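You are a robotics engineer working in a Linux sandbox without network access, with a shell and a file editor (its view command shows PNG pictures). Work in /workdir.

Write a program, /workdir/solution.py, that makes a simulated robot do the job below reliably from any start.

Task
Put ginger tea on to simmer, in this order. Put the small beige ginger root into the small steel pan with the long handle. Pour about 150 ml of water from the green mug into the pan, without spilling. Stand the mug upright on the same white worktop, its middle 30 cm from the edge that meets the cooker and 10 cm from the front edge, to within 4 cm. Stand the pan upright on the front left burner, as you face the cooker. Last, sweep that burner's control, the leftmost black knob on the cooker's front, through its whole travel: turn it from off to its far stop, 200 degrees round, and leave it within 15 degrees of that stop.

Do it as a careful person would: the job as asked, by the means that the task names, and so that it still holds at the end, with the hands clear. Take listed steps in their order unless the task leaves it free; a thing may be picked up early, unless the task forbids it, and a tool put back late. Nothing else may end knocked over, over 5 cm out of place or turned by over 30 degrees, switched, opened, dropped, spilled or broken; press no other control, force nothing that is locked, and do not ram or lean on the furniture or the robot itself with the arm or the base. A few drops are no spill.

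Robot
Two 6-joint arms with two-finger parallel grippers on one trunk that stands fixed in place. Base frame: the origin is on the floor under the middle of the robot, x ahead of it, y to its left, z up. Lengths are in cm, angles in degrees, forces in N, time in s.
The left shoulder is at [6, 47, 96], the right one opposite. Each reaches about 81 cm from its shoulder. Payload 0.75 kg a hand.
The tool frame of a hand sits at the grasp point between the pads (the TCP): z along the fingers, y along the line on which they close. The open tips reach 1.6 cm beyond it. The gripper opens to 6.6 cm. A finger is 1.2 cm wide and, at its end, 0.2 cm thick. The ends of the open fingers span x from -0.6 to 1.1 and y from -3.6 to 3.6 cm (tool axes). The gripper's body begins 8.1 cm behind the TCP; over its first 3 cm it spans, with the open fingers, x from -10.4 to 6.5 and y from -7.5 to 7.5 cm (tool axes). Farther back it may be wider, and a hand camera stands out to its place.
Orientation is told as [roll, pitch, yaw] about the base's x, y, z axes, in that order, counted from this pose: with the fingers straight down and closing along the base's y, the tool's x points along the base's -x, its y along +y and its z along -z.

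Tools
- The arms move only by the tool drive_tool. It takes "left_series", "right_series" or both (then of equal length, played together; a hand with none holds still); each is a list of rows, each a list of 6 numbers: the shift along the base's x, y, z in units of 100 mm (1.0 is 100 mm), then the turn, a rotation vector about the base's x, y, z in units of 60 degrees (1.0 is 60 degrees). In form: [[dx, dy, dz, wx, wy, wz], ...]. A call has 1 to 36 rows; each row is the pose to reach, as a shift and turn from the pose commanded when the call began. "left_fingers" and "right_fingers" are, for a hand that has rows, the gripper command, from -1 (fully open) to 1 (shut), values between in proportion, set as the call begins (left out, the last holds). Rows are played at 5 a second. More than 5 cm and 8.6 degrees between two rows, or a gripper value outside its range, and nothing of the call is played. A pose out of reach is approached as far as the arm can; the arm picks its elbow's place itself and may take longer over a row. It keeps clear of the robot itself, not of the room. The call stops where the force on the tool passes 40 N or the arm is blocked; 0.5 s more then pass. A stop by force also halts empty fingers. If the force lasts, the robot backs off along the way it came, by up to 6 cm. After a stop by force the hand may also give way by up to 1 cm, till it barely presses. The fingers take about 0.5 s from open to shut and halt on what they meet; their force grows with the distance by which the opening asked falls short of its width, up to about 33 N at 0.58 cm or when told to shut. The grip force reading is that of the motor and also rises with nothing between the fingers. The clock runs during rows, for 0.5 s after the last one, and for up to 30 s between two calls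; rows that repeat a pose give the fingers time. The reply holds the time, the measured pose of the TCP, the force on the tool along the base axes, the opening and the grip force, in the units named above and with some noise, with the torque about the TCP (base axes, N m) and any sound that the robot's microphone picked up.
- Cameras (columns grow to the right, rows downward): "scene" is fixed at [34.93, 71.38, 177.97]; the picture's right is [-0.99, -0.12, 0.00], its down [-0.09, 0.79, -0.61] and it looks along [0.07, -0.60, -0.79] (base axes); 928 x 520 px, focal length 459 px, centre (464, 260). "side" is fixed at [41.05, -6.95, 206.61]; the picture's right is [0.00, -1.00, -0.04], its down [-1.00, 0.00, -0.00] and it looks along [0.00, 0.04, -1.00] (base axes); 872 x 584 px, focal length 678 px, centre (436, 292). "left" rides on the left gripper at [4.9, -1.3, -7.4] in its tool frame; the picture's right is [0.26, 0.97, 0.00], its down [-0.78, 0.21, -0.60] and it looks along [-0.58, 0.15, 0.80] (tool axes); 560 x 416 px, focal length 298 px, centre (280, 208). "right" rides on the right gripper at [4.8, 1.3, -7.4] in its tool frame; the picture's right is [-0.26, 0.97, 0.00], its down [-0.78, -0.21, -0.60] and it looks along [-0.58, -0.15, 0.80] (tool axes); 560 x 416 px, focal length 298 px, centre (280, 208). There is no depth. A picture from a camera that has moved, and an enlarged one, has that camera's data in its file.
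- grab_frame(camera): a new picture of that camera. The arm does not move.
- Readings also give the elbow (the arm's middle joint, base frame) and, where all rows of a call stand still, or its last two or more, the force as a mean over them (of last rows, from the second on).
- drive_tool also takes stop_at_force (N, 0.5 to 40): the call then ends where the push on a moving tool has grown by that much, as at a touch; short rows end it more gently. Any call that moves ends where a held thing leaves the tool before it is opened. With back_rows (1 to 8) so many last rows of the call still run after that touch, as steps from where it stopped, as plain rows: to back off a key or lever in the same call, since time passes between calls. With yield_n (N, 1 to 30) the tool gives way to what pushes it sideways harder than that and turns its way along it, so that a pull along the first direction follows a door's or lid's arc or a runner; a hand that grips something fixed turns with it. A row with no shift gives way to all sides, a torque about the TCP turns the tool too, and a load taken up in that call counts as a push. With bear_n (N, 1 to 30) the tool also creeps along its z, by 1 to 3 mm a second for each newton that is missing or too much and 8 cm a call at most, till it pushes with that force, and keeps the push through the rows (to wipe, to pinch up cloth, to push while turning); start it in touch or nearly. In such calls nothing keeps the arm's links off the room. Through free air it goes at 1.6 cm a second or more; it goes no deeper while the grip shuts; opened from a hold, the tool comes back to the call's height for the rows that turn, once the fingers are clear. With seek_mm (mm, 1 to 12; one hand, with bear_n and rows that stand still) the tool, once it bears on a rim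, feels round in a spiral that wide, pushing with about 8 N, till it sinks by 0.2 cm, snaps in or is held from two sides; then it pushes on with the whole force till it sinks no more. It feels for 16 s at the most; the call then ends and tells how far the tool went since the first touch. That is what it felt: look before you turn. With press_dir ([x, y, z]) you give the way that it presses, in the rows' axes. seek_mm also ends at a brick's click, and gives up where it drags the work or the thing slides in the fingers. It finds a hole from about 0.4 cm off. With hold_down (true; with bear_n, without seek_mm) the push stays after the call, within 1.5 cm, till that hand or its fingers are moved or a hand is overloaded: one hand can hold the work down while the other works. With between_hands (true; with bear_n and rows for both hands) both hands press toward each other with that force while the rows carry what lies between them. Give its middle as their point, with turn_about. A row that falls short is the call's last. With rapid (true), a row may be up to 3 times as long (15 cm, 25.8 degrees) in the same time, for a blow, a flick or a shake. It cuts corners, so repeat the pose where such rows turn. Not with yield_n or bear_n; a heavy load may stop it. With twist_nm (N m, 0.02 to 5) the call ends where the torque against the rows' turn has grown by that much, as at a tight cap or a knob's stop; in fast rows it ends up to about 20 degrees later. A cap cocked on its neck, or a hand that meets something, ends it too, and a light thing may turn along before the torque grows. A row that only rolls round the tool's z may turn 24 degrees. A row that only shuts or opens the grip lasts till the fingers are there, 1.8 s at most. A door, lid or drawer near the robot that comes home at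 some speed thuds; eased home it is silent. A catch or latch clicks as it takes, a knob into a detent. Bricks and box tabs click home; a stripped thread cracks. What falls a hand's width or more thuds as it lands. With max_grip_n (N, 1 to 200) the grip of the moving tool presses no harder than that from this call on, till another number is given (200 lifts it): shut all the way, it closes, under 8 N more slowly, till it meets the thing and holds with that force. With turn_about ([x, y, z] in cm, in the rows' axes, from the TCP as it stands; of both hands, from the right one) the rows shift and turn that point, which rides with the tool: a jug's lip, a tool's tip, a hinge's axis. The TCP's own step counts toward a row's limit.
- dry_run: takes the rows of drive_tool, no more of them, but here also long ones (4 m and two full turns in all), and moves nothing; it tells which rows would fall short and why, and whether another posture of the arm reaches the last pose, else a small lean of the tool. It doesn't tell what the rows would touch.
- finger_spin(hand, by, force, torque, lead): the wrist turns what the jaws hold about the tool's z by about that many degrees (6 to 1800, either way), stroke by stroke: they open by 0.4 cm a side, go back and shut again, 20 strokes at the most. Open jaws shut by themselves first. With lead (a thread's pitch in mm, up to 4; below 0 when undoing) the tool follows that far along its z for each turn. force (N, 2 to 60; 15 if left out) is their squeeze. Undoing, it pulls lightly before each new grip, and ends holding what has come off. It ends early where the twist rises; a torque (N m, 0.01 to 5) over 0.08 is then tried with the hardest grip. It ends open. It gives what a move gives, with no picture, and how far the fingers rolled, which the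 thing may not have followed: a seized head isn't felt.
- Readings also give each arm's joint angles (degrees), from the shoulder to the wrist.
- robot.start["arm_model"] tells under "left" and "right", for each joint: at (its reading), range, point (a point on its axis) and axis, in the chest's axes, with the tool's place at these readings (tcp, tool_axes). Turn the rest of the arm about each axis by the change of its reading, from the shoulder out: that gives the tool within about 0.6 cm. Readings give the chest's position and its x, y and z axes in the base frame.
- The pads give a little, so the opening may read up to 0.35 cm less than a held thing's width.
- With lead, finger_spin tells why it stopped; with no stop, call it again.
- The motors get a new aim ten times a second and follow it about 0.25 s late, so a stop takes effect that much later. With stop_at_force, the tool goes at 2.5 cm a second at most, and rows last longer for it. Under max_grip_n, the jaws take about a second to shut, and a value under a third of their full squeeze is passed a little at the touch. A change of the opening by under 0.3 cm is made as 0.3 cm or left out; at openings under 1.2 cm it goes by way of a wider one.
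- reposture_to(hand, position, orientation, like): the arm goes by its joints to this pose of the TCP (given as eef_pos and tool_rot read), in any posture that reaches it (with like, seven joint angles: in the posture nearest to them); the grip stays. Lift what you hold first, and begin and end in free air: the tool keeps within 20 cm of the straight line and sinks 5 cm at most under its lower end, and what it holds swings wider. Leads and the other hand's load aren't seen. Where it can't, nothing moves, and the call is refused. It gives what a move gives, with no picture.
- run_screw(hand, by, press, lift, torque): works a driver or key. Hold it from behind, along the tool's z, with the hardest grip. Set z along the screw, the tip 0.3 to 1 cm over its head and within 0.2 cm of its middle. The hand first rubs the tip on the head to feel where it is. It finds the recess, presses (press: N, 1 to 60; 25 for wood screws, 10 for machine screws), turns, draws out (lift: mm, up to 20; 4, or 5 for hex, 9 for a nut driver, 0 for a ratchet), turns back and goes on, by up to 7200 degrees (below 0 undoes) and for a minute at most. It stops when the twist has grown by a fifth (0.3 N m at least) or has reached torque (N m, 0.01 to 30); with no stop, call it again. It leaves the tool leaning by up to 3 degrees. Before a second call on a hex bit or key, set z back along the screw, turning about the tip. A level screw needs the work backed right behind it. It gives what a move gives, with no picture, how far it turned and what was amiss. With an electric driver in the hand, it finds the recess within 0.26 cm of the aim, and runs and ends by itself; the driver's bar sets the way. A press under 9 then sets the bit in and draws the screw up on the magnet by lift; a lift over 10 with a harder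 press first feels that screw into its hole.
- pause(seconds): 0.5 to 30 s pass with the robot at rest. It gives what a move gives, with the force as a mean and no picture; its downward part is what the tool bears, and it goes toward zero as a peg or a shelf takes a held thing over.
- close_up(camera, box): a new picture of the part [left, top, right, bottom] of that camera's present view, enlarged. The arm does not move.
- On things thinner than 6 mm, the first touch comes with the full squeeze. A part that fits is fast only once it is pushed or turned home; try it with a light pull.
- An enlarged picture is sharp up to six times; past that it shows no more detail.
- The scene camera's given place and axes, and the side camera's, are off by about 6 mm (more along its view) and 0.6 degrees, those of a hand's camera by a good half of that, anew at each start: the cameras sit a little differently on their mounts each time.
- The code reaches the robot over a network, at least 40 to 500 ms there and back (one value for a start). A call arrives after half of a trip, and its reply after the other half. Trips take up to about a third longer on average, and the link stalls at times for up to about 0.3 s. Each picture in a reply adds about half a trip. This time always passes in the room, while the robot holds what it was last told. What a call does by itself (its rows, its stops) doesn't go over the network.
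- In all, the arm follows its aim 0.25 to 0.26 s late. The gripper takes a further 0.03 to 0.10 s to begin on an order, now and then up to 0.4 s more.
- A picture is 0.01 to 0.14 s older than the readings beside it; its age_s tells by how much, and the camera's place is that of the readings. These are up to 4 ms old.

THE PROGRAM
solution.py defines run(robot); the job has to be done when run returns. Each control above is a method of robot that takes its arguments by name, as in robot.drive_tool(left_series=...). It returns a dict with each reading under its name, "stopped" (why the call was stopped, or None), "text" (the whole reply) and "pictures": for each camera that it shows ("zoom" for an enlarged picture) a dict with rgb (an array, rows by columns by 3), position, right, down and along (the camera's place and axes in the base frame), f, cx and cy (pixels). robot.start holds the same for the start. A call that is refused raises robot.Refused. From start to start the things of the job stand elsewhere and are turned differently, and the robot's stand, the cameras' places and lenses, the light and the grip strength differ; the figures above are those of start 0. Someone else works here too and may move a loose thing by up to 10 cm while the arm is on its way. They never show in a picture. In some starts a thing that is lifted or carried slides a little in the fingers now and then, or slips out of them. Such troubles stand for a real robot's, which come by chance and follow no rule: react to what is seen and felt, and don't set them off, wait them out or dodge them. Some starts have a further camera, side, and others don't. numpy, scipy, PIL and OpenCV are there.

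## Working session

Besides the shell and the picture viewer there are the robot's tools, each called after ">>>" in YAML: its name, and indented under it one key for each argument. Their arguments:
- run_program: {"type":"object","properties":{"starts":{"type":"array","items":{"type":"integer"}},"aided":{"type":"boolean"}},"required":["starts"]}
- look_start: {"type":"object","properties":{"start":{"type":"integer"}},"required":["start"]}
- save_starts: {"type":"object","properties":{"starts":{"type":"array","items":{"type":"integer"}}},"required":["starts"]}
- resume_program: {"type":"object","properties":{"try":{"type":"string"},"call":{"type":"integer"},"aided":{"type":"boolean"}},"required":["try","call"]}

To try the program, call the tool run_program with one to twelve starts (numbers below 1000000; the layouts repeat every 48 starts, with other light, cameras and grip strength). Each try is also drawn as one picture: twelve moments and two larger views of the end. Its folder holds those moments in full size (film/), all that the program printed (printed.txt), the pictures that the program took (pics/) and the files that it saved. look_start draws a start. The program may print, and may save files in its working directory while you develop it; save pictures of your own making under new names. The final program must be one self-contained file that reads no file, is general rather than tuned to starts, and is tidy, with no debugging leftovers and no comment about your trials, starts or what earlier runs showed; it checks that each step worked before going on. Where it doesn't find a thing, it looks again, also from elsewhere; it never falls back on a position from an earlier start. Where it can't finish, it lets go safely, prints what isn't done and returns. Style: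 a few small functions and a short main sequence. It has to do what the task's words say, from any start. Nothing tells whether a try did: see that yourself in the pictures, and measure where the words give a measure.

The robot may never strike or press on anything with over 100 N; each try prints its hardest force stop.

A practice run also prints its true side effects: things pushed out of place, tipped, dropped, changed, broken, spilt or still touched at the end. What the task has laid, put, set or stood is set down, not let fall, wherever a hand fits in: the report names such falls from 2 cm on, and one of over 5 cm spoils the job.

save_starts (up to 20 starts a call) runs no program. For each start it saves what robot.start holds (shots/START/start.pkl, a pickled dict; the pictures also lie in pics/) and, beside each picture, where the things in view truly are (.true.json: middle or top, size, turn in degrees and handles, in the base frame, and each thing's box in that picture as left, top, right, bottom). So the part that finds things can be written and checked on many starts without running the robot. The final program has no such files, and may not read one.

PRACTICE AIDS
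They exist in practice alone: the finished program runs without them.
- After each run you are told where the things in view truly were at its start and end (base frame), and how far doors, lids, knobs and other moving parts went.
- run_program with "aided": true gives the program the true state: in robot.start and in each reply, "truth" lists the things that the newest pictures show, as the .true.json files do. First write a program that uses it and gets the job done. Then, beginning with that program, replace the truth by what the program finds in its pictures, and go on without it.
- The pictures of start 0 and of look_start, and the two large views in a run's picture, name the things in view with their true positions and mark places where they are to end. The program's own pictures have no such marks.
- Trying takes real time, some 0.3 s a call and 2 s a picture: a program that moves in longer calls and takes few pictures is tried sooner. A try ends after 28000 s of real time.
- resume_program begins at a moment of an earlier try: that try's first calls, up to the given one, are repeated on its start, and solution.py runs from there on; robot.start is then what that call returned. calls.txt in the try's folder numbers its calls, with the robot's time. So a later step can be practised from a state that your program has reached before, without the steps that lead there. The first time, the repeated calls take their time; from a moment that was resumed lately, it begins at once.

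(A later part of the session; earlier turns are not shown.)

```bash
cd /workdir && cat src/a_geom.py src/b_view.py src/c_models.py
```

```text
"""Ginger tea: ginger into the pan, water from the mug, mug aside, pan on the burner, knob round.

Lengths are in cm, angles in degrees, places in the robot's base frame.
"""
import copy
from collections import namedtuple
from itertools import chain, product

import cv2
import numpy as np
from scipy import ndimage
from scipy.spatial import ConvexHull, cKDTree
from scipy.spatial.transform import Rotation

X, Y, Z = np.eye(3)
FINGERS_DOWN = np.diag([-1.0, 1.0, -1.0])

SHOULDERS = {"left": np.array([6.0, 47.0, 96.0]), "right": np.array([6.0, -47.0, 96.0])}
UPPER_ARM, FOREARM, HAND_LENGTH, ELBOW_OFFSET = 30.6, 30.0, 20.0, 11.25
FULL_STRETCH = 58.5
CAMERA_PLACE = np.array([4.9, 0, -7.4])
JOINT_RANGE = np.array([(-175, 175), (-104, 70), (0, 0), (2, 178), (-175, 175), (-105, 126), (-175, 175)])

WORKTOP_Z, GRATE_Z, CLEAR_Z = 91.4, 94.6, 108.0
MUG_RADIUS, MUG_BORE, MUG_HEIGHT, MUG_DEPTH = 3.87, 3.5, 9.5, 8.9
PAN_RADIUS, PAN_HEIGHT, HANDLE_COURSE = 6.8, 6.9, -125
DIAL_RADIUS, KNOB_TRAVEL = 3.1, 200


# ---------------------------------------------------------------- geometry

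def norm(v):
    return np.linalg.norm(v, axis=-1)


def unit(v):
    v = np.asarray(v, float)
    return v / norm(v)[..., None]


def heading(angle):
    """Level unit vector(s) at this angle from the base's x axis."""
    a = np.radians(angle)
    return np.stack([np.cos(a), np.sin(a), np.zeros_like(a)], -1)


def bearing(v):
    return np.degrees(np.arctan2(v[1], v[0]))


def wrap(angle):
    return (angle + 180) % 360 - 180


def turn(vector):
    """Rotation matrix of a rotation vector."""
    return Rotation.from_rotvec(vector, degrees=True).as_matrix()


def turn_of(matrix):
    return Rotation.from_matrix(matrix).as_rotvec(degrees=True)


def angle_between(a, b):
    return np.degrees(np.arccos(np.clip(unit(a) @ unit(b), -1, 1)))


def tool_axes(along, closing):
    z = unit(along)
    y = unit(closing - z * (closing @ z))
    return np.column_stack([np.cross(y, z), y, z])


def aim(course, dip):
    """Tool axes that point along a course, dipped below level, the jaws closing level."""
    d = np.radians(dip)
    return tool_axes(heading(course) * np.cos(d) - Z * np.sin(d), heading(course + 90))


# ---------------------------------------------------------------- pictures

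def sample(image, pixels):
    return ndimage.map_coordinates(image, [pixels[..., 1] - 0.5, pixels[..., 0] - 0.5], order=1, mode="nearest")


class View:
    """A picture with its camera; `hidden` marks the pixels that the hand's own fingers cover."""

    def __init__(self, picture):
        self.rgb = np.asarray(picture["rgb"], np.float32)
        self.eye = np.array(picture["position"], float)
        self.axes = np.array([picture[k] for k in ("right", "down", "along")], float)
        self.f, self.centre = picture["f"], np.array([picture["cx"], picture["cy"]], float)
        self.size = np.array(self.rgb.shape[1::-1])
        self.hidden = np.zeros(self.rgb.shape[:2], np.uint8)
        self.maps = {}

    def project(self, points):
        c = (points - self.eye) @ self.axes.T
        return self.centre + self.f * c[..., :2] / np.maximum(c[..., 2:], 0.05)

    def rays(self, pixels):
        return unit((pixels - self.centre) / self.f @ self.axes[:2] + self.axes[2])

    def scale(self, points):
        """Pixels to the cm at these points."""
        return self.f / np.maximum((points - self.eye) @ self.axes[2], 1.0)

    def box(self, place, radius):
        """A part of the picture, of the picture's shape, that holds this much round a place."""
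        half = np.minimum(radius * self.scale(place) * self.size / self.size[1], self.size / 2)
        middle = np.clip(self.project(place), half, self.size - half)
        return np.r_[middle - half, middle + half].round().astype(int).tolist()

    def shows(self, pixels):
        inside = np.all((pixels > 1) & (pixels < self.size - 1), -1)
        u, v = np.moveaxis(np.clip(pixels, 0, self.size - 1).astype(int), -1, 0)
        return inside & (self.hidden[v, u] == 0)

    def read(self, quality, pixels):
        """How green, dark, ... the picture is at these pixels, for the light that falls there."""
        if quality not in self.maps:
            light = cv2.blur(self.rgb.mean(2), (61, 61)) + 25
            self.maps[quality] = QUALITIES[quality](*np.moveaxis(cv2.GaussianBlur(self.rgb, (0, 0), 0.7), -1, 0)) / light
        return sample(self.maps[quality], pixels)

    def without_cooker(self, corner):
        """The same view with all to the right of the worktop hidden."""
        view = copy.copy(self)
        rays = self.rays(np.dstack(np.meshgrid(*(np.arange(n) + 0.5 for n in self.size))))
        beside = self.eye[1] + rays[..., 1] * (corner[2] - self.eye[2]) / np.minimum(rays[..., 2], -1e-3)
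        view.hidden = self.hidden | (beside < corner[1] + 0.8)
        return view

    def hide(self, points):
        outline = self.project(points).clip(-5000, 5000).astype(np.int32)
        cv2.fillConvexPoly(self.hidden, cv2.convexHull(outline), 1)

    def hide_fingers(self, tcp, axes, opening):
        ribs = [(1.8, -0.8, 0.8, -0.15, 0.45), (-3.5, -3.5, 2.3, 0.2, 2.7), (-5.5, -4.6, 3.1, 0.4, 3.1),
                (-7.0, -4.6, 3.0, 0.5, 3.1)]
        for side in (-1, 1):
            corners = np.array([(x, side * (opening / 2 + y), z)
                                for z, *box in ribs for x in box[:2] for y in box[2:]])
            self.hide(tcp + corners @ axes.T)
        smooth = cv2.medianBlur(self.rgb.astype(np.uint8), 5).astype(float)
        grey = (smooth.max(2) < 150) & (np.ptp(smooth, axis=2) < 12 + 0.33 * smooth.max(2))
        self.hidden = cv2.dilate(cv2.dilate(self.hidden, np.ones((9, 9))) & grey, np.ones((9, 9)))

    def rotate(self, rotation, pivot):
        self.eye = pivot + rotation @ (self.eye - pivot)
        self.axes = self.axes @ rotation.T


QUALITIES = {
    "green": lambda r, g, b: 3 * np.maximum(g - r, -0.1 * g),
    "dark": lambda r, g, b: -0.45 * (r + g + b),
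    "tan": lambda r, g, b: 2.5 * np.minimum(0.8 * r - b, 4 * (g - 0.5 * r)),
    "pale": lambda r, g, b: 3 * r,
    "white": lambda r, g, b: 1.3 * np.minimum(np.minimum(r, g), b),
}


def squaring_turn(view, doubt):
    """The rotation that makes the room's straight edges in a view run along the base axes."""
    grey = np.sqrt(view.rgb.mean(2) * 255).astype(np.uint8)
    found = cv2.createLineSegmentDetector().detect(grey)[0]
    if found is None:
        return np.eye(3)
    ends = found.reshape(-1, 2, 2) + 0.5
    length = norm(ends[:, 1] - ends[:, 0])
    keep = (length > 12) & view.shows(ends.mean(1))
    if keep.sum() < 5:
        return np.eye(3)
    rays, length = view.rays(ends[keep]), length[keep]
    normals = unit(np.cross(rays[:, 0], rays[:, 1]))
    noise = np.hypot(0.5 / length, 0.004)[:, None] * np.sqrt(1 - unit(rays.sum(1)) ** 2).clip(0.2)
    doubt = np.radians(doubt)
    steps = np.linspace(-2.4, 2.4, 15) * doubt
    tries = np.stack(np.meshgrid(steps, steps, steps), -1).reshape(-1, 3)
    misses = (normals + np.cross(tries[:, None], normals)) / (noise + 0.17 * doubt)
    votes = np.exp(-0.5 * (misses ** 2).min(2)) @ np.minimum(length, 80)
    best = Rotation.from_rotvec(tries[np.argmax(votes * np.exp(-0.02 * (norm(tries) / doubt) ** 2))])
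    each = np.arange(len(normals))
    for width in (4, 3, 3, 2, 1.5, 1.5, 1.5):
        n = best.apply(normals)
        axis = np.abs(n / noise).argmin(1)
        miss = (n / noise)[each, axis]
        slope = np.cross(n, np.eye(3)[axis]) / noise[each, axis, None]
        weighted = slope.T / (1 + (miss / width) ** 2) ** 2
        step = np.linalg.solve(weighted @ slope + np.eye(3) / doubt ** 2,
                               weighted @ miss + best.as_rotvec() / doubt ** 2)
        best = Rotation.from_rotvec(-step) * best
    return best.as_matrix()


# ---------------------------------------------------------------- fitting outlines to pictures
# A pose is [x, y, z, yaw, lean about x, lean about y]. A model takes the camera's place in the
# thing's own frame and gives the edges seen from there.

Edge = namedtuple("Edge", "points inward seen quality")


def axes_of(pose):
    return turn([pose[4], pose[5], 0]) @ turn(Z * pose[3])


def pose_of(place, axes):
    swing = np.cross(Z, axes[:, 2])
    lean = swing / max(norm(swing), 1e-9) * angle_between(Z, axes[:, 2])
    return np.r_[place, bearing(turn(-lean) @ axes[:, 0]), lean[:2]]


def curve_edge(points, inward, eye, quality, seen=True):
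    """An edge along a curve; the quality is higher on the side that `inward` points to."""
    across = unit(np.cross(np.gradient(points, axis=0), points - eye))
    across *= np.where((across * inward).sum(1) < 0, -1, 1)[:, None]
    return Edge(points, across, np.broadcast_to(seen, len(points)), quality)


def bar_edges(spine, half_width, half_depth, eye, quality):
    """Both sides of a bar of oval section whose spine lies in the x-z plane."""
    along = unit(np.gradient(spine, axis=0))
    across = unit(np.cross(along, spine - eye))
    reach = np.hypot(half_width * across[:, 1], half_depth * (across * np.cross(along, Y)).sum(1))
    return [Edge(spine + s * reach[:, None] * across, -s * across, np.ones(len(spine), bool), quality)
            for s in (1, -1)]


def hull_edge(points, eye, quality):
    """The outline of a convex body."""
    sight = aim(bearing(points.mean(0) - eye), angle_between(Z, points.mean(0) - eye) - 90)
    local = (points - eye) @ sight
    flat = local[:, :2] / np.maximum(local[:, 2:], 0.5)
    corners = ConvexHull(flat).vertices
    corners = np.r_[corners, corners[0]]
    length = np.r_[0, np.cumsum(norm(np.diff(flat[corners], axis=0)))]
    at = np.linspace(0, length[-1], 48, endpoint=False)
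    outline = np.column_stack([np.interp(at, length, column) for column in points[corners].T])
    return curve_edge(outline, points.mean(0) - outline, eye, quality)


def resample(table, count):
    table = np.array(table, float)
    at = np.linspace(0, len(table) - 1, count)
    return np.column_stack([np.interp(at, np.arange(len(table)), column) for column in table.T])


def placed_edges(view, model, pose):
    axes = axes_of(pose)
    return [Edge(pose[:3] + e.points @ axes.T, e.inward @ axes.T, e.seen, e.quality)
            for e in model((view.eye - pose[:3]) @ axes)]


def contrast(view, model, pose, shifts, margin):
    """For each shift of the pose, how plainly the picture shows the model's outline (at most 1)."""
    total, count, expected = 0, 0, 0
    for edge in placed_edges(view, model, pose):
        points, step = edge.points[edge.seen] + shifts[:, None], margin * edge.inward[edge.seen]
        inner, outer = view.project(points + step), view.project(points - step)
        rise = view.read(edge.quality.strip("~"), inner) - view.read(edge.quality.strip("~"), outer)
        rise = 0.5 * np.tanh(np.abs(rise) * 3) if "~" in edge.quality else np.tanh(rise * 1.5)
        shown = view.shows(inner) & view.shows(outer)
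        total, count, expected = total + (rise * shown).sum(1), count + shown.sum(1), expected + edge.seen.sum()
    return total / np.maximum(0.5 * (count + expected), 1)


def grid(reach, step):
    """Shifts of up to `reach` along x, y and z."""
    lines = [np.arange(-int(r / s), int(r / s) + 1) * s for r, s in zip(reach, np.broadcast_to(step, 3))]
    return np.stack(np.meshgrid(*lines), -1).reshape(-1, 3)


def candidates(view, model, pose, shifts, yaws, margin, count):
    """The best few, well apart, of all these shifts and turns of a pose."""
    poses = [pose + np.r_[0, 0, 0, yaw, 0, 0] for yaw in yaws]
    scores = np.array([contrast(view, model, p, shifts, margin) for p in poses])
    found = []
    for _ in range(count):
        i, j = np.unravel_index(scores.argmax(), scores.shape)
        found.append(poses[i] + np.r_[shifts[j], 0, 0, 0])
        scores[:, norm(shifts - shifts[j]) < 1.5] = -1
    return found


def search(view, model, pose, shifts, yaws, margin):
    return candidates(view, model, pose, shifts, yaws, margin, 1)[0]


def edge_offsets(view, edge, reach):
    """How far inward of each point of an edge the picture has a step, and how clear that is."""
    offsets = np.linspace(-1.5, 1.5, 31) * reach
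    pixels = view.project(edge.points[:, None] + offsets[:, None] * edge.inward[:, None])
    profile = view.read(edge.quality.strip("~"), pixels)
    width = np.clip(1.0 / np.median(view.scale(edge.points)) / (0.1 * reach), 1.2, 4)
    rise = ndimage.gaussian_filter1d(profile, width, order=1, mode="nearest") * width * 2.5
    rise = np.abs(rise) if "~" in edge.quality else rise
    peak = (rise * np.exp(-0.5 * (offsets / reach) ** 2))[:, 2:-2].argmax(1) + 2
    before, at, after = (rise[np.arange(len(peak)), peak + k] for k in (-1, 0, 1))
    exact = peak + np.clip(0.5 * (after - before) / np.maximum(2 * at - before - after, 1e-6), -1, 1)
    clear = np.clip((at - 0.05) / 0.15, 0, 1)
    return (exact - 15) * 0.1 * reach, clear, edge.seen & view.shows(pixels[:, 10:21]).all(1)


def fit(views, model, pose, doubt, reach=0.8):
    """Settles a pose on the edges in the views. Gives it with the share of the outline that agrees."""
    start, doubt = np.array(pose, float), np.array(doubt, float)
    pose, free = start.copy(), np.flatnonzero(doubt)
    for reach in reach * np.array([1, 1, 0.7, 0.5, 0.35, 0.25, 0.25]):
        slopes, misses, weights, counted, seen = [], [], [], [], 0
        spins = np.radians([turn_of(axes_of(pose + 0.01 * step) @ axes_of(pose).T) * 100 for step in np.eye(6)[3:]])
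        for view in views:
            for edge in placed_edges(view, model, pose):
                near = max(reach, 2 / np.median(view.scale(edge.points)))
                miss, clear, shown = edge_offsets(view, edge, near)
                slopes.append(np.c_[edge.inward, np.cross(edge.points - pose[:3], edge.inward) @ spins.T][:, free])
                misses.append(miss)
                weights.append(clear * shown / (1 + (2 * miss / near) ** 2) ** 2)
                counted.append(shown)
                seen += edge.seen.sum()
        slope, miss, weight = np.vstack(slopes), np.concatenate(misses), np.concatenate(weights)
        weighted, prior = slope.T * weight / 0.15 ** 2, 1 / doubt[free] ** 2
        pose[free] += np.linalg.solve(weighted @ slope + np.diag(prior),
                                      weighted @ miss - prior * (pose - start)[free])
    return pose, weight.sum() / max(np.concatenate(counted).sum(), 0.5 * seen)


def best_fit(view, model, poses, doubt, reach):
    return max((fit([view], model, pose, doubt, reach) for pose in poses), key=lambda found: found[1])


# ---------------------------------------------------------------- the things' shapes

MUG_EAR = resample([(4.3, 0, 7.7), (5.3, 0, 8.05), (6.3, 0, 7.75), (6.95, 0, 6.8), (7.15, 0, 5.5),
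                    (6.75, 0, 4.1), (6.0, 0, 3.0), (5.2, 0, 2.3), (4.3, 0, 1.95)], 17)
PAN_GRIP = resample([(9.4, 0, 5.5, 1.2), (11, 0, 5.95, 1.15), (13, 0, 6.5, 1.33), (15, 0, 7.1, 1.48),
                     (17, 0, 7.65, 1.52), (19, 0, 8.2, 1.5), (20.3, 0, 8.55, 1.4)], 22)
PAN_GRIP_SKIN = np.vstack([[x, 0, z] + heading(np.arange(0, 360, 15)) @ [wide * Y, wide * (0.7 * Z - 0.2 * X), 0 * X]
                           for x, _, z, wide in [*PAN_GRIP[::3], (21.2, 0, 8.8, 0.95), (21.7, 0, 8.95, 0.3)]])


def before_cylinder(points, eye, radius, height):
    """Which points have an upright cylinder on their line of sight, before or behind them."""
    ray = points - eye
    nearest = -(ray[:, :2] @ eye[:2]) / (ray[:, :2] ** 2).sum(1)
    rise = np.where(np.abs(ray[:, 2]) < 1e-6, 1e-6, ray[:, 2])
    ends = np.sort(np.column_stack([-eye[2] / rise, (height - eye[2]) / rise]), 1)
    t = np.clip(nearest, ends[:, 0], ends[:, 1])
    return norm(eye[:2] + t[:, None] * ray[:, :2]) < radius


def mug_body(eye):
    facing = bearing(eye)
    half = np.degrees(np.arccos(MUG_RADIUS / max(norm(eye[:2]), MUG_RADIUS + 0.1)))
    heights = np.linspace(1, MUG_HEIGHT - 0.5, 14)[:, None] * Z
    edges = [curve_edge(MUG_RADIUS * heading(a) + heights, -heading(a), eye, "green")
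             for a in (facing - half, facing + half)]
    front = heading(facing + np.linspace(-0.9, 0.9, 20) * half)
    edges.append(curve_edge(3.8 * front + 0.35 * Z, Z, eye, "green"))
    if eye[2] > MUG_HEIGHT + 1.5:
        around = heading(facing + np.linspace(-180, 180, 36, endpoint=False))
        edges.append(curve_edge(3.75 * around + MUG_HEIGHT * Z, around, eye, "green"))
    else:
        edges.append(curve_edge(3.85 * front + (MUG_HEIGHT - 0.05) * Z, -Z, eye, "green"))
    return edges


def mug_ear(eye):
    return [e._replace(seen=~before_cylinder(e.points, eye, MUG_RADIUS + 0.2, MUG_HEIGHT))
            for e in bar_edges(MUG_EAR, 0.75, 0.45, eye, "green")]


def mug_model(eye):
    return mug_body(eye) + mug_ear(eye)


def pan_handle(eye):
    edges = bar_edges(PAN_GRIP[:, :3], PAN_GRIP[:, 3], 1.05, eye, "dark")
    arc = np.radians(np.linspace(20, 160, 6))
    root = np.column_stack([9.1 - 0.25 * np.sin(arc), 1.1 * np.cos(arc), 5.4 + 0.9 * np.sin(arc)])
    return edges + [curve_edge(root, X, eye, "dark")]


def pan_handle_end_on(eye):
    return [hull_edge(PAN_GRIP_SKIN, eye, "dark")]


def pan_bowl(eye, spout=0.0):
    angles = np.linspace(-180, 180, 48, endpoint=False)
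    spout = spout * np.exp(-((angles + 90) / 17) ** 2)
    rim = (PAN_RADIUS + spout)[:, None] * heading(angles) + PAN_HEIGHT * Z
    far = heading(bearing(eye) + 180 + np.linspace(-70, 70, 16))
    floor = 6.1 * far + 0.5 * Z
    at_rim = floor + (eye - floor) * (PAN_HEIGHT - 0.5) / max(eye[2] - 0.5, 0.1)
    return [curve_edge(rim, -heading(angles), eye, "~dark"),
            curve_edge(floor, Z, eye, "~dark", norm(at_rim[:, :2]) < 6)]


def pan_model(eye):
    return pan_handle(eye) + pan_bowl(eye, spout=0.85)


def ginger_model(eye):
    around = heading(np.linspace(0, 360, 28, endpoint=False))
    radii, centre = np.array([3.2, 1.35, 1.05]), 1.05 * Z
    towards = unit((eye - centre) / radii)
    side = unit(np.cross(towards, X + 0.01 * Y))
    ring = around[:, :1] * side + around[:, 1:2] * np.cross(towards, side)
    return [curve_edge(centre + ring * radii, -ring * radii, eye, "tan")]


def burner_model(eye):
    """The part of a burner's pale ring that its cap doesn't hide."""
    around = heading(bearing(eye) + np.linspace(-120, 120, 42))
    return [curve_edge(5.6 * around, -around, eye, "pale")]


def corner_model(eye):
    """The worktop's corner between its front edge and the cooker."""
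    run = np.linspace(1, 32, 32)[:, None]
    slab = 2.9 * Z * (eye[0] < 0)
    return [curve_edge(run * X + 0.4 * Y, Y, eye, "white"), curve_edge(run * Y - slab, X + Z * (eye[0] < 0), eye, "white")]


def dial_model(eye):
    """The dial plate of a cooker knob; z is the knob's axis, x is up. Its foot is lost against a dark gap."""
    around = heading(np.linspace(-140, 140, 41))
    return [curve_edge(DIAL_RADIUS * around + 0.2 * Z, -around, eye, "dark")]


def mark_model(eye):
    """The yellow mark on a knob's bar."""
    line = np.linspace(0.6, 1.6, 12)[:, None] * X + 2.9 * Z
    return [curve_edge(line + 0.14 * s * Y, -s * Y, eye, "tan") for s in (1, -1)]


# ---------------------------------------------------------------- keeping clear

def block(xs, ys, zs):
    lines = [np.linspace(low, high, int((high - low) / 1.2) + 2) for low, high in (xs, ys, zs)]
    return np.stack(np.meshgrid(*lines), -1).reshape(-1, 3)


def tube(radius, low, high):
    return np.vstack([radius * heading(np.arange(0, 360, 50 / radius)) + z * Z for z in np.arange(high, low - 0.1, -0.95)])


def hand_cloud(opening):
    """Points on the gripper, in its tool frame."""
    finger = np.vstack([block((-wide, wide + 0.2), (opening / 2, opening / 2 + thick), (z, z))
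                        for z, wide, thick in resample([(1.6, 0.6, 0.2), (-2.4, 2, 1.8), (-6.4, 3, 2.7)], 9)])
    return np.vstack([finger, finger * [1, -1, 1], block((-3, 3), (-7.7, 7.7), (-11, -7.2)),
                      block((4, 6.5), (-2.4, 2.4), (-9.3, -6.8)), block((-10.4, -3), (-2.5, 2.5), (-14, -9)),
                      block((-3, 3), (-2.5, 2.5), (-20, -11))])


GINGER_CLOUD = np.vstack([block((-3.3, 3.3), (-0.7, 0.7), (0.7, 1.6)), block((-2, 2), (-1.4, 1.4), (0, 2.2))])
MUG_CLOUD = np.vstack([tube(MUG_RADIUS, 0, MUG_HEIGHT), *(MUG_EAR + [0.5, y, 0] for y in (-0.8, 0.8))])
PAN_CLOUD = np.vstack([tube(PAN_RADIUS, 0, PAN_HEIGHT), block((-1, 1), (-7.6, -7.6), (PAN_HEIGHT, PAN_HEIGHT)),
                       block((7, 9), (-1, 1), (6.2, 6.2)), *(PAN_GRIP[:, :3] + [0, y, 1] for y in (-1.2, 0, 1.2))])


def placed(cloud, pose):
    return pose[:3] + cloud @ axes_of(pose).T


def clearance(cloud, obstacles):
    """The least distance, counted up to 2 cm, from a cloud of points to a tree of obstacles."""
    return min(obstacles.query(cloud, distance_upper_bound=2)[0].min(), 2)
```

```bash
cd /workdir && cat src/d_arm.py src/e_find.py src/f_kitchen.py
```

```text
# ---------------------------------------------------------------- the arms

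class Setback(Exception):
    """A step has gone wrong and has to be begun again."""


def postures(side, place, axes):
    """Both sets of joint angles (wrist bent either way) that reach a pose; none if it is too far."""
    mirror = -1 if side == "left" else 1
    span = span_of(side, place, axes)
    reach = norm(span)
    if not 9 < reach < UPPER_ARM + FOREARM - 0.3:
        return []
    lift, fold = (np.degrees(np.arccos((a * a + reach * reach - b * b) / (2 * a * reach)))
                  for a, b in ((UPPER_ARM, FOREARM), (FOREARM, UPPER_ARM)))
    waist, lean = bearing(span), angle_between(Z, span)
    at_wrist = (turn(Z * waist) @ turn(Y * (lean + fold))).T @ axes
    bend = angle_between(Z, at_wrist[:, 2])
    first = bearing(at_wrist[:, 2])
    last = bearing((turn(Z * first) @ turn(Y * bend)).T @ at_wrist[:, 0])
    return [np.array([mirror * waist, lean - lift - ELBOW_OFFSET, 0, lift + fold + ELBOW_OFFSET,
                      mirror * wrap(first + flip), sign * bend, mirror * wrap(last + flip)])
            for flip, sign in ((0, 1), (180, -1))]


def leeway(joints):
    """Degrees that the joint nearest to its stop has left."""
    return np.delete(np.minimum(joints - JOINT_RANGE[:, 0], JOINT_RANGE[:, 1] - joints), 2).min()


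def wrist_ease(joints):
    return np.minimum(joints - JOINT_RANGE[:, 0], JOINT_RANGE[:, 1] - joints)[4:].min()


def span_of(side, place, axes):
    """From the shoulder to the wrist."""
    return place - HAND_LENGTH * axes[:, 2] - SHOULDERS[side]


def in_reach(side, place, axes):
    return (norm(span_of(side, place, axes)) < FULL_STRETCH - 0.2
            and any(leeway(joints) > 5 for joints in postures(side, place, axes)))


def drawn_in(side, place, axes):
    """The place itself or, if it is too far, the nearest one on its level that the arm stretches to."""
    span = span_of(side, place, axes)
    excess = norm(span[:2]) - np.sqrt(max(FULL_STRETCH ** 2 - span[2] ** 2, 0))
    return place - max(excess, 0) * heading(bearing(span))


def first_in_reach(side, poses):
    for pose in poses:
        if in_reach(side, *pose):
            return pose
    raise Setback(f"the {side} arm can't reach")


def between(start, end, step, swing):
    """Poses from one to another, the last included, at most `step` and `swing` apart."""
    rotation = turn_of(end[1] @ start[1].T)
    count = int(np.ceil(max(norm(end[0] - start[0]) / step, norm(rotation) / swing, 1)))
    return [(start[0] + share * (end[0] - start[0]), turn(share * rotation) @ start[1])
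            for share in np.arange(1, count + 1) / count]


class Hand:
    """An arm with its gripper and camera. `skew` is what the tool is truly turned beyond its reading."""

    def __init__(self, robot, side, readings):
        self.robot, self.side, self.readings = robot, side, readings
        self.skew = np.eye(3)
        self.load = self.hold = self.taken_at = None

    def call(self, control, **arguments):
        reply = getattr(self.robot, control)(**arguments)
        self.readings.update(reply)
        return reply

    def reading(self, name):
        return np.array(self.readings[f"{self.side}_{name}"], float)

    @property
    def place(self):
        return self.reading("eef_pos")

    @property
    def read_axes(self):
        return Rotation.from_euler("xyz", self.reading("tool_rot"), degrees=True).as_matrix() @ FINGERS_DOWN

    @property
    def axes(self):
        return self.read_axes @ self.skew

    @property
    def opening(self):
        return float(self.reading("grip_width"))

    def note_hold(self, pose):
        """Remembers how the thing at this pose sits in the hand."""
        self.hold = self.axes.T @ (pose[:3] - self.place), self.axes.T @ axes_of(pose)

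    def held_pose(self, slip=np.eye(3)):
        return pose_of(self.place + self.axes @ slip @ self.hold[0], self.axes @ slip @ self.hold[1])

    def bringing(self, place, axes):
        """The tool's pose that has the held thing at this place, with these axes."""
        tool = axes @ self.hold[1].T
        return place - tool @ self.hold[0], tool

    def play(self, poses, **options):
        """Plays poses as rows, from where the tool is. Tells whether they all ran."""
        place, axes = self.place, self.axes
        for first in range(0, len(poses), 36):
            part = poses[first:first + 36]
            rows = [np.r_[(p - place) / 10, turn_of(a @ axes.T) / 60].tolist() for p, a in part]
            if self.call("drive_tool", **{f"{self.side}_series": rows}, **options)["stopped"]:
                print('STOP', self.readings['stopped'][:75])  #dbg
                self.check_load()
                return False
            if norm(turn_of(part[-1][1] @ self.axes.T)) > 6: print('SHORT', self.readings['text'][:200])  #dbg
            place, axes = part[-1]
        self.check_load()
        return True

    def move(self, place, axes=None, speed=12.0, within=4.0, **options):
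        """Goes straight to a pose and makes up for sag till it is `within` so many cm of it."""
        axes = self.axes if axes is None else axes
        goal = drawn_in(self.side, place, axes), axes
        stops = 0
        for _ in range(4):
            poses = between((self.place, self.axes), goal, speed / 5, min(0.6 * speed, 8))
            stopped = not self.play(poses + poses[-1:], **options)
            miss = max(norm(goal[0] - self.place), norm(turn_of(goal[1] @ self.axes.T)) / 4)
            if miss < within or stopped and "stop_at_force" in options:
                return
            stops += stopped
            if stops > 1:
                raise Setback(f"the {self.side} arm is blocked")

    def swing_to(self, place, axes, like=None):
        """Goes through free air by the joints, into the posture that is farthest from their stops."""
        place = drawn_in(self.side, place, axes @ self.skew.T)
        options = postures(self.side, place, axes @ self.skew.T)
        if like is None:
            like = max(options, key=wrist_ease)
        orientation = Rotation.from_matrix(axes @ self.skew.T @ FINGERS_DOWN).as_euler("xyz", degrees=True)
        return not self.call("reposture_to", hand=self.side, position=place.tolist(), orientation=orientation.tolist(),
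                             like=like.tolist())["stopped"]

    def travel(self, place, axes, like=None):
        """Rises clear of the things on the worktop, crosses over, and comes down to a pose."""
        if self.place[2] < CLEAR_Z - 1:
            self.move(np.r_[self.place[:2], CLEAR_Z])
        self.swing_to(np.r_[place[:2], max(place[2], CLEAR_Z)], axes, like)
        self.move(place, axes, within=0.6)

    def park(self):
        place = SHOULDERS[self.side] + [22, 0, 20]
        if norm(self.place - place) > 4:
            self.travel(place, FINGERS_DOWN)

    def hover(self, target, distance, dip, aside=0.12):
        """Has the camera look at a place past the fingers, as steeply as the arm can, up to `dip`."""
        course = bearing(target - SHOULDERS[self.side])
        ahead = distance * np.array([-0.11, aside if self.side == "left" else -aside, 1])
        self.travel(*first_in_reach(self.side, [(target - aim(course, d) @ ahead, aim(course, d))
                                                for d in range(dip, 25, -3)]))

    def touch(self, direction, force, rows):
        """Creeps on until the tool bears lightly on something. Gives how far it went."""
        place = self.place
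        self.play([(place, self.axes)] * rows, bear_n=force, press_dir=unit(direction).tolist())
        return (self.place - place) @ unit(direction)

    def fingers(self, opening, rows=3, **options):
        command = float(np.clip(1 - opening / 3.3, -1, 1))
        self.play([(self.place, self.axes)] * rows, **{f"{self.side}_fingers": command}, **options)
        return self.opening

    def check_load(self):
        if self.load and self.opening < self.load.least_width:
            name, self.load = self.load.name, None
            raise Setback(f"the {name} isn't between the fingers")

    def grasp(self, thing, pose, force):
        """Shuts the fingers on the thing that stands at this pose."""
        self.fingers(0, rows=8, max_grip_n=force)
        self.note_hold(pose)
        self.load, self.taken_at = thing, (self.place, self.axes)
        self.check_load()

    def set_down(self, place, axes, by_feel=False):
        """Carries the load over a pose of the tool and lowers it till it stands.

        The joints' friction reads as a force when a move sets in, so the tool is sinking before it feels.
        """
        self.move(np.r_[place[:2], max(self.place[2], place[2] + 6)], axes, speed=8, within=1.5)
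        self.move(place + 6 * Z, axes, speed=6, within=0.5)
        self.move(place + 1.5 * Z, axes, speed=4, within=4 if by_feel else 0.6)
        print('over', self.place - place, self.reading('wrist_force'))  #dbg
        if by_feel:
            self.move(place - 2.5 * Z, axes, speed=2, stop_at_force=7)
            print('set down', self.place - place, self.reading('wrist_force'))  #dbg
        if self.place[2] > place[2] + 1 or not by_feel:
            self.move(place - 0.3 * Z, axes, speed=2)
            print('further', self.place - place, self.reading('wrist_force'))  #dbg

    def withdraw(self):
        """Puts a load back where it was taken, draws the open fingers back, and parks."""
        if self.load:
            place, axes = self.taken_at
            self.move(np.r_[self.place[:2], max(self.place[2] + 3, place[2] + 7)], axes, speed=6)
            self.set_down(place, axes)
        if self.place[2] < CLEAR_Z:
            self.let_go(-8 * self.axes[:, 2])
        elif self.opening < 6:
            self.fingers(6.6)
        self.park()

    def let_go(self, away):
        """Opens as far as the load needs, draws back, and opens fully."""
        slack, self.load = 5 if self.load is PAN else 1.6, None
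        self.fingers(self.opening + slack, rows=4)
        self.move(self.place + away, speed=6)
        self.fingers(6.6)

    def close_up(self, view, place, radius):
        """An enlarged picture of what lies round a place in the view just taken."""
        zoomed = View(self.call("close_up", camera=self.side, box=view.box(place, radius))["pictures"]["zoom"])
        zoomed.hide_fingers(self.place, self.read_axes, self.opening)
        zoomed.rotate(self.axes @ self.read_axes.T, self.place)
        return zoomed

    def look(self, level=True):
        """A picture of the hand's camera, set square by the room's edges."""
        view = View(self.call("grab_frame", camera=self.side)["pictures"][self.side])
        view.hide_fingers(self.place, self.read_axes, self.opening)
        if level:
            self.skew = self.read_axes.T @ squaring_turn(view, 3.0) @ self.read_axes
        view.rotate(self.axes @ self.read_axes.T, self.place)
        return view

    def hide_load(self, view):
        if self.load:
            view.hide(placed(1.08 * self.load.cloud, self.held_pose()))
        return view


# ---------------------------------------------------------------- finding things

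# `body` is the part of `model` that is sought first, turned by each of `yaws`, to within `margin`.
Thing = namedtuple("Thing", "name body model cloud yaws margin sure least_width")
MUG = Thing("mug", mug_body, mug_model, MUG_CLOUD, [0], 0.7, 0.33, 0.35)
PAN = Thing("pan", pan_bowl, pan_model, PAN_CLOUD, [0], 0.3, 0.42, 1.0)
BOWL = PAN._replace(model=pan_bowl, sure=0.38)
GINGER = Thing("ginger", ginger_model, ginger_model, GINGER_CLOUD, range(0, 180, 15), 0.6, 0.45, 1.0)


def find(view, thing, near, shifts, height_doubt):
    """The pose of a thing that stands at one of these shifts from a pose, or None."""
    spots = candidates(view, thing.body, np.r_[near[:4], 0, 0], shifts, thing.yaws, thing.margin, 6)
    if thing.model is not thing.body:
        around = grid((1.8 * thing.margin,) * 2 + (0,), 0.6 * thing.margin + 0.1)
        spots = [search(view, thing.model, spot, around, range(0, 360, 5), 0.38) for spot in spots]
    pose, score = best_fit(view, thing.model, spots, [2, 2, height_doubt, 15 * (thing is not BOWL), 0, 0], 0.6)
    pose[3] = wrap(pose[3])
    LOG.append((thing.name, pose, score))  #dbg
    return pose if score > thing.sure * (0.75 if height_doubt else 1) else None


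def find_corner(view):
    pose = search(view, corner_model, np.r_[38, -5, WORKTOP_Z, 0, 0, 0], grid((20, 35, 0), 0.7), [0], 0.8)
    pose, score = fit([view], corner_model, pose, [2, 2, 0, 0, 0, 0])
    LOG.append(('corner', pose, score))  #dbg
    return pose[:3] if score > 0.3 else None
LOG = []  #dbg


class Kitchen:
    """The hands, the fixed cameras, where the things were last seen, and the worktop's corner at the cooker."""

    def __init__(self, robot):
        readings = dict(robot.start)
        self.left, self.right = Hand(robot, "left", readings), Hand(robot, "right", readings)
        self.cameras = [name for name in ("scene", "side") if name in robot.start["pictures"]]
        self.corner = self.burner = None
        self.poses = {}
        self.water_to_keep = None

    def fixed_views(self, place, radius):
        """Each fixed camera's enlarged picture of what lies round a place."""
        for camera in self.cameras:
            whole = View(self.left.call("grab_frame", camera=camera)["pictures"][camera])
            view = View(self.left.call("close_up", camera=camera, box=whole.box(place, radius))["pictures"]["zoom"])
            view.rotate(squaring_turn(whole, 0.5), view.eye)
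            yield view

    def hand_views(self, places):
        """Pictures from the left hand, which looks at each of these places in turn."""
        for place in places:
            self.left.hover(place, 26, 75)
            yield self.left.look()

    def find(self, view, thing, near, reach, height_doubt=0.0):
        """The pose of a thing within reach (x, y) of a pose, or None. On the dark cooker, the pan's handle is lost."""
        shifts = grid((*reach, 0), 1.15 * thing.margin)
        if near[1] < self.corner[1] - 5:
            return find(view, BOWL, near, shifts, height_doubt)
        x, y, _ = (near[:3] + shifts - self.corner).T
        shifts = shifts[(x > 0) & (y > 0) & (x < (37 if thing.name == "pan" else 27))]
        return find(view.without_cooker(self.corner) if thing is PAN else view, thing, near, shifts, height_doubt)

    def survey(self):
        for hand in (self.left, self.right):
            hand.park()
        ahead = np.array([48.0, 8, WORKTOP_Z])
        for view in chain(self.fixed_views(ahead, 50), self.hand_views([ahead - 15 * Y, ahead])):
            self.corner = find_corner(view)
            if self.corner is not None:
                return self.locate(GINGER, MUG, PAN)
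        raise Setback("the worktop's corner wasn't found")

    def locate(self, *things):
        """Seeks things all over the worktop, from one viewpoint after another."""
        for hand in (self.left, self.right):
            hand.park()
        middle = np.r_[self.corner + [18, 22, 0], 0]
        spots = [self.corner + [x, y, 0] for x, y in ((12, 20), (22, 12), (12, 35))]
        for view in chain(self.fixed_views(middle[:3], 30), self.hand_views(spots)):
            found = {thing.name: self.find(view, thing, middle, (18, 22)) for thing in things}
            print('locate', [(n, p[:4], round(float(s), 2)) for n, p, s in LOG[-len(things):]])  #dbg
            self.poses.update({name: pose for name, pose in found.items() if pose is not None})
            things = [thing for thing in things if found[thing.name] is None]
            if not things:
                return
        raise Setback(f"the {things[0].name} wasn't found")

    def inspect(self, hand, thing, go_and_look):
        """Takes a near look at a thing, following it if it has been moved. Gives its pose and the view."""
        for _ in range(5):
            expected = self.poses[thing.name]
            view = go_and_look(expected)
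            seen = self.find(view, thing, expected, (11, 11), 1.0)
            print('inspect', LOG[-1][0], LOG[-1][1][:4], round(LOG[-1][2], 2), turn_of(hand.skew))  #dbg
            if seen is None and hand.load:
                break
            if seen is None:
                self.locate(PAN if thing is BOWL else thing)
            elif norm(seen[:2] - expected[:2]) > 3:
                self.poses[thing.name] = np.r_[seen[:2], expected[2], seen[3:]]
            else:
                self.poses[thing.name] = seen
                return seen, view
        raise Setback(f"the {thing.name} doesn't show from near by")

    def look_down(self, hand, thing, height, distance, dip, aside=0.12):
        def go_and_look(pose):
            hand.hover(pose[:3] + height * Z, distance, dip, aside)
            return hand.hide_load(hand.look())
        return self.inspect(hand, thing, go_and_look)

    def obstacles(self, *things):
        return cKDTree(np.vstack([placed(thing.cloud, self.poses[thing.name]) for thing in things]))
```

```bash
cd /workdir && cat src/g_ginger.py src/h_mug.py
```

```text
# ---------------------------------------------------------------- the ginger

def ginger_grip(ginger, axes):
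    """The tool's place with the fingertips beside the root, a little past its middle, just short of the worktop."""
    tips = ginger[:3] + 1.4 * heading(bearing(-axes[:, 0])) + (0.45 + 2.3 * abs(axes[2, 1]) - 0.6 * axes[2, 0]) * Z
    return tips - 1.6 * axes[:, 2] * [0.5, 0.5, 1]


def ginger_approach(side, ginger, obstacles):
    """Tool axes that come at the root steeply and lengthwise, as far as reach and its neighbours allow."""
    toward = bearing(ginger[:3] - SHOULDERS[side])
    along = toward + (ginger[3] - toward + 90) % 180 - 90
    cloud = hand_cloud(4.8)
    options = []
    for askew, dip, bank in product(range(-24, 25, 8), range(45, 95, 7), (-12, 0, 12)):
        axes = turn(heading(along + askew) * bank) @ aim(along + askew, dip)
        way = [ginger_grip(ginger, axes) - back * axes[:, 2] for back in (0, 4, 8)]
        if in_reach(side, way[0], axes):
            room = min(clearance(place + cloud @ axes.T, obstacles) for place in way)
            options.append((room - (askew / 30) ** 2 - abs(bank) / 40 - abs(dip - 78) / 80, axes))
    if not options:
        raise Setback("the ginger is out of reach")
    return max(options, key=lambda option: option[0])[1]


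def take_ginger(kitchen):
    hand = kitchen.left
    ginger, _ = kitchen.look_down(hand, GINGER, 1, 12, 80)
    axes = ginger_approach(hand.side, ginger, kitchen.obstacles(MUG, PAN))
    hand.move(ginger_grip(ginger, axes) - 10 * axes[:, 2], axes)
    hand.move(ginger_grip(ginger, axes) - 4 * axes[:, 2], axes, within=0.4)
    view = hand.look()
    ginger = search(view, ginger_model, ginger, grid((2, 2, 0), 0.3), [0], 0.4)
    ginger, score = fit([view], ginger_model, ginger, [2, 2, 1, 10, 0, 0], 0.6)
    print('near', ginger[:4], round(score, 2), turn_of(hand.skew))  #dbg
    if score < 0.35:
        raise Setback("the ginger isn't before the fingers")
    place = ginger_grip(ginger, axes)
    hand.move(place + 1.5 * Z, axes, speed=5, within=0.35, left_fingers=-0.45)
    hand.move(place, axes, speed=3, within=0.35)
    print('at ginger', hand.place - place, hand.reading('wrist_force'))  #dbg
    hand.grasp(GINGER, ginger, 20)
    print('gripped', hand.place - place, hand.opening)  #dbg
    if hand.opening > 3.3:
        hand.let_go(5 * Z)
        raise Setback("the fingers have caught more than the ginger")
    del kitchen.poses["ginger"]
    hand.move(hand.place - 6 * axes[:, 2], speed=6)


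def release_pose(hand, pan):
    """The tool's lowest pose over the pan's middle: the hand's camera stays above the rim, the root above the floor."""
    course = bearing(pan[:3] - SHOULDERS[hand.side])
    root = hand.hold[0] + GINGER_CLOUD @ hand.hold[1].T

    def lowest(dip):
        axes = aim(course, dip)
        return pan[:3] + max(PAN_HEIGHT + 0.6 - CAMERA_PLACE @ axes[2], 0.3 - (root @ axes[2]).min()) * Z, axes
    return first_in_reach(hand.side, map(lowest, range(68, 30, -1)))


def ginger_in_pan(kitchen):
    """Whether a patch much yellower than the steel shows in the pan's opening."""
    pan, view = kitchen.look_down(kitchen.left, BOWL, 3, 21, 70)
    opening = np.zeros_like(view.hidden)
    cv2.fillConvexPoly(opening, view.project(placed(tube(6.3, PAN_HEIGHT, PAN_HEIGHT), pan)).astype(np.int32), 1)
    red, _, blue = cv2.GaussianBlur(view.rgb, (0, 0), 1)[(opening > 0) & (view.hidden == 0)].T
    yellow = (red - blue) / (red + 10)
    print('ginger area', (yellow > np.median(yellow) + 0.28).sum() / view.scale(pan[:3]) ** 2)  #dbg
    return (yellow > np.median(yellow) + 0.28).sum() > 3 * view.scale(pan[:3]) ** 2


def put_ginger(kitchen):
    hand = kitchen.left
    if "ginger" not in kitchen.poses:
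        if ginger_in_pan(kitchen):
            return
        kitchen.locate(GINGER)
    take_ginger(kitchen)
    pan, _ = kitchen.look_down(hand, BOWL, 4, 19, 70, aside=0.75)
    place, axes = release_pose(hand, pan)
    hand.move(np.r_[place[:2], pan[2] + 14], axes, within=0.6)
    hand.move(place + 2.5 * Z, axes, speed=6, within=0.4)
    hand.move(place, axes, speed=3)
    print('release', place - pan[:3], hand.place - place, 'dip', round(angle_between(Z, axes[:, 2]) - 90))  #dbg
    hand.let_go(12 * Z)
    if not ginger_in_pan(kitchen):
        raise Setback("the ginger doesn't show in the pan")


# ---------------------------------------------------------------- the water

def water_depth(view, mug):
    """How far below the rim the bluish waterline shows on the mug's far wall, and how plainly."""
    red, _, blue = np.moveaxis(np.log(view.rgb + 5), -1, 0)
    depths = np.arange(0.8, MUG_DEPTH + 0.5, 0.025)
    rim = mug[:3] + MUG_HEIGHT * Z + MUG_BORE * heading(bearing(mug[:3] - view.eye) + np.linspace(-85, 85, 41))

    def strongest_step(lean):
        tint = sample(2 * blue - 3 * red, view.project(rim + depths[:, None, None] * (lean - Z))).mean(1)
        step = ndimage.gaussian_filter1d(tint, 3, order=1, mode="nearest") * 7.5
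        return depths[step.argmax()], step.max() * np.exp(-0.5 * (norm(lean) / 0.12) ** 2)
    return max(map(strongest_step, grid((0.085, 0.085, 0), 0.01)), key=lambda found: found[1])


def tilt_holding(volume):
    """The tilt at which the mug just holds so many ml."""
    return np.interp(volume, (0, 154, 207, 260, 342), (80, 54, 45, 31, 0))


def mug_grip(mug, back):
    """The fingers go through the ear's bend till their tips meet the wall, which keeps the mug from swinging."""
    axes = aim(mug[3] + 180, 44)
    return mug[:3] + (MUG_RADIUS + back) * heading(mug[3]) + 5 * Z - 1.6 * axes[:, 2], axes


def measure_water(kitchen):
    """How many ml the mug holds; None if no waterline shows."""
    hand = kitchen.left
    for distance, dip in ((12, 86), (16, 78), (9, 86)):
        mug, view = kitchen.look_down(hand, MUG, 7, distance, dip)
        zoomed = hand.close_up(view, mug[:3] + 7 * Z, 5)
        mug, score = fit([view, zoomed], mug_model, mug, [1, 1, 1, 5, 0, 0], 0.3)
        depth, plain = water_depth(zoomed, mug)
        print('water', mug[:4], round(score, 2), 'depth', round(depth, 2), round(plain, 2), 'ml', round((MUG_DEPTH - depth) * np.pi * MUG_BORE ** 2))  #dbg
        if plain > 0.2:
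            return (MUG_DEPTH - depth) * np.pi * MUG_BORE ** 2
    return None


def see_mug_held(hand, level=False):
    """Notes how the mug sits in the hand now; it may have slid. Gives the view."""
    view = hand.look(level)
    slips = [turn(angle * axis) for axis, angle in ((Y, 0), (Y, -10), (Y, -22), (X, 12), (X, -12), (Z, 14), (Z, -14))]
    mug, score = best_fit(view, mug_model, [hand.held_pose(slip) for slip in slips], [0.6, 0.6, 0.6, 4, 6, 6], 0.7)
    old = hand.hold  #dbg
    if score > 0.45:
        mug[3] += bearing((hand.place - mug[:3]) @ axes_of(mug))
        hand.note_hold(mug)
    print('held', round(score, 2), 'tilt', round(norm(mug[4:]), 1), 'slid', hand.hold[0] - old[0], turn_of(hand.hold[1] @ old[1].T), 'skew', turn_of(hand.skew), true_tilt(hand, MUG))  #dbg
    return view


def take_mug(kitchen):
    hand, mug = kitchen.left, kitchen.poses["mug"]
    hand.travel(*mug_grip(mug, 6))
    for back in (1.5, None):
        view = hand.look(level=False)
        mug = search(view, mug_body, mug, grid((2, 2, 2), 0.4), [0], 0.4)
        mug, score = fit([view], mug_model, mug, [2, 2, 2, 2, 0, 0], 0.6)
        print('near', mug[:4], round(score, 2))  #dbg
        if score < 0.35:
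            raise Setback("the mug isn't before the fingers")
        if back:
            hand.move(*mug_grip(mug, back), speed=5, within=0.3)
    kitchen.poses["mug"] = mug
    hand.fingers(3.2)
    hand.move(*mug_grip(mug, -0.7), speed=3)
    hand.grasp(MUG, mug + np.r_[-0.7 * heading(mug[3]), 0, 0, 0], 200)
    hand.move(hand.place + 3 * Z, speed=3, within=0.6)
    see_mug_held(hand)


def pouring_pose(hand, pan, tilt, rise=0.0):
    """The mug leans to the left, with its lowest edge over the pan as well as its lip: water runs down to it."""
    course = bearing(pan[:3] - SHOULDERS[hand.side])
    ahead, left = heading(course), heading(course + 90)
    axes = turn(-ahead * tilt) @ turn(Z * (course + 180))
    aside = MUG_HEIGHT / 2 * np.sin(np.radians(max(tilt, 30))) + 0.7
    edge = pan[:3] - aside * left - (0.5 + 0.55 * rise) * ahead + (PAN_HEIGHT + 0.8 + rise) * Z
    return hand.bringing(edge + MUG_RADIUS * axes[:, 1], axes)


def tip_mug(hand, pan, goal, step, rise=lambda tilt: 0):
    """Tilts the mug over the pan, `step` degrees a row."""
    for _ in range(3):
        tilt = norm(hand.held_pose()[4:])
        tilts = np.linspace(tilt, goal, int(abs(goal - tilt) / step) + 2)[1:]
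        if hand.play([pouring_pose(hand, pan, t, rise(t)) for t in (*tilts, goal)]):
            return
    raise Setback("the mug can't be tilted")


def pour(kitchen, volume):
    hand = kitchen.left
    ready, last = tilt_holding(volume) - 9, tilt_holding(kitchen.water_to_keep)

    def go_and_look(pan):
        place, axes = pouring_pose(hand, pan, min(ready, 30), rise=8)
        hand.move(np.r_[hand.place[:2], max(hand.place[2], place[2] - 4)], speed=6)
        hand.move(place, axes, speed=7, within=0.8)
        return hand.hide_load(see_mug_held(hand, level=True))

    pan, _ = kitchen.inspect(hand, BOWL, go_and_look)
    hand.move(*pouring_pose(hand, pan, ready, rise=2.5), speed=6)
    hand.move(*pouring_pose(hand, pan, ready, rise=0.5), speed=4, within=0.5)
    for goal in ((ready + last) / 2, last - 5, last):
        seen, score = fit([hand.hide_load(see_mug_held(hand, level=True))], pan_bowl, pan, [0.4, 0.4, 0.3, 0, 0, 0], 0.7)
        print('edge', true_edge(hand, bearing(pan[:3] - SHOULDERS[hand.side])), 'refit', seen[:3] - pan[:3], round(score, 2))  #dbg
        pan = seen if score > 0.25 else pan
        tip_mug(hand, pan, goal, 1.0)
    hand.call("pause", seconds=2)
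    print('aimed', round(last, 1), true_tilt(hand, MUG), 'edge', true_edge(hand, bearing(pan[:3] - SHOULDERS[hand.side])))  #dbg
    tip_mug(hand, pan, 0, 3.8, lambda tilt: min(4, max(last - tilt, 0) / 8))
    see_mug_held(hand)


def stand_mug(kitchen, goal):
    hand = kitchen.left
    course = bearing(goal - SHOULDERS[hand.side])
    stand = np.r_[goal[:2], kitchen.poses["mug"][2]] + 0.9 * heading(course)
    hand.set_down(*hand.bringing(stand, turn(Z * (course + 180))), by_feel=True)
    kitchen.poses["mug"] = np.r_[stand, course + 180, 0, 0]
    hand.let_go(-6 * hand.axes[:, 2])


def add_water(kitchen):
    goal = kitchen.corner + [10, 30, 0]
    for _ in range(4):
        volume = measure_water(kitchen)
        if kitchen.water_to_keep is None:
            if volume is None:
                raise Setback("no water shows in the mug")
            kitchen.water_to_keep = volume - 150
        short = volume is not None and volume > kitchen.water_to_keep + 30
        if not short and norm(kitchen.poses["mug"][:2] - goal[:2]) < 2.8:
            print('poured', kitchen.water_to_keep + 150 - (volume or 0))  #dbg
            return kitchen.left.park()
        take_mug(kitchen)
        if short:
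            pour(kitchen, volume)
        stand_mug(kitchen, goal)
    raise Setback("the mug isn't emptied enough or isn't in its place")
```

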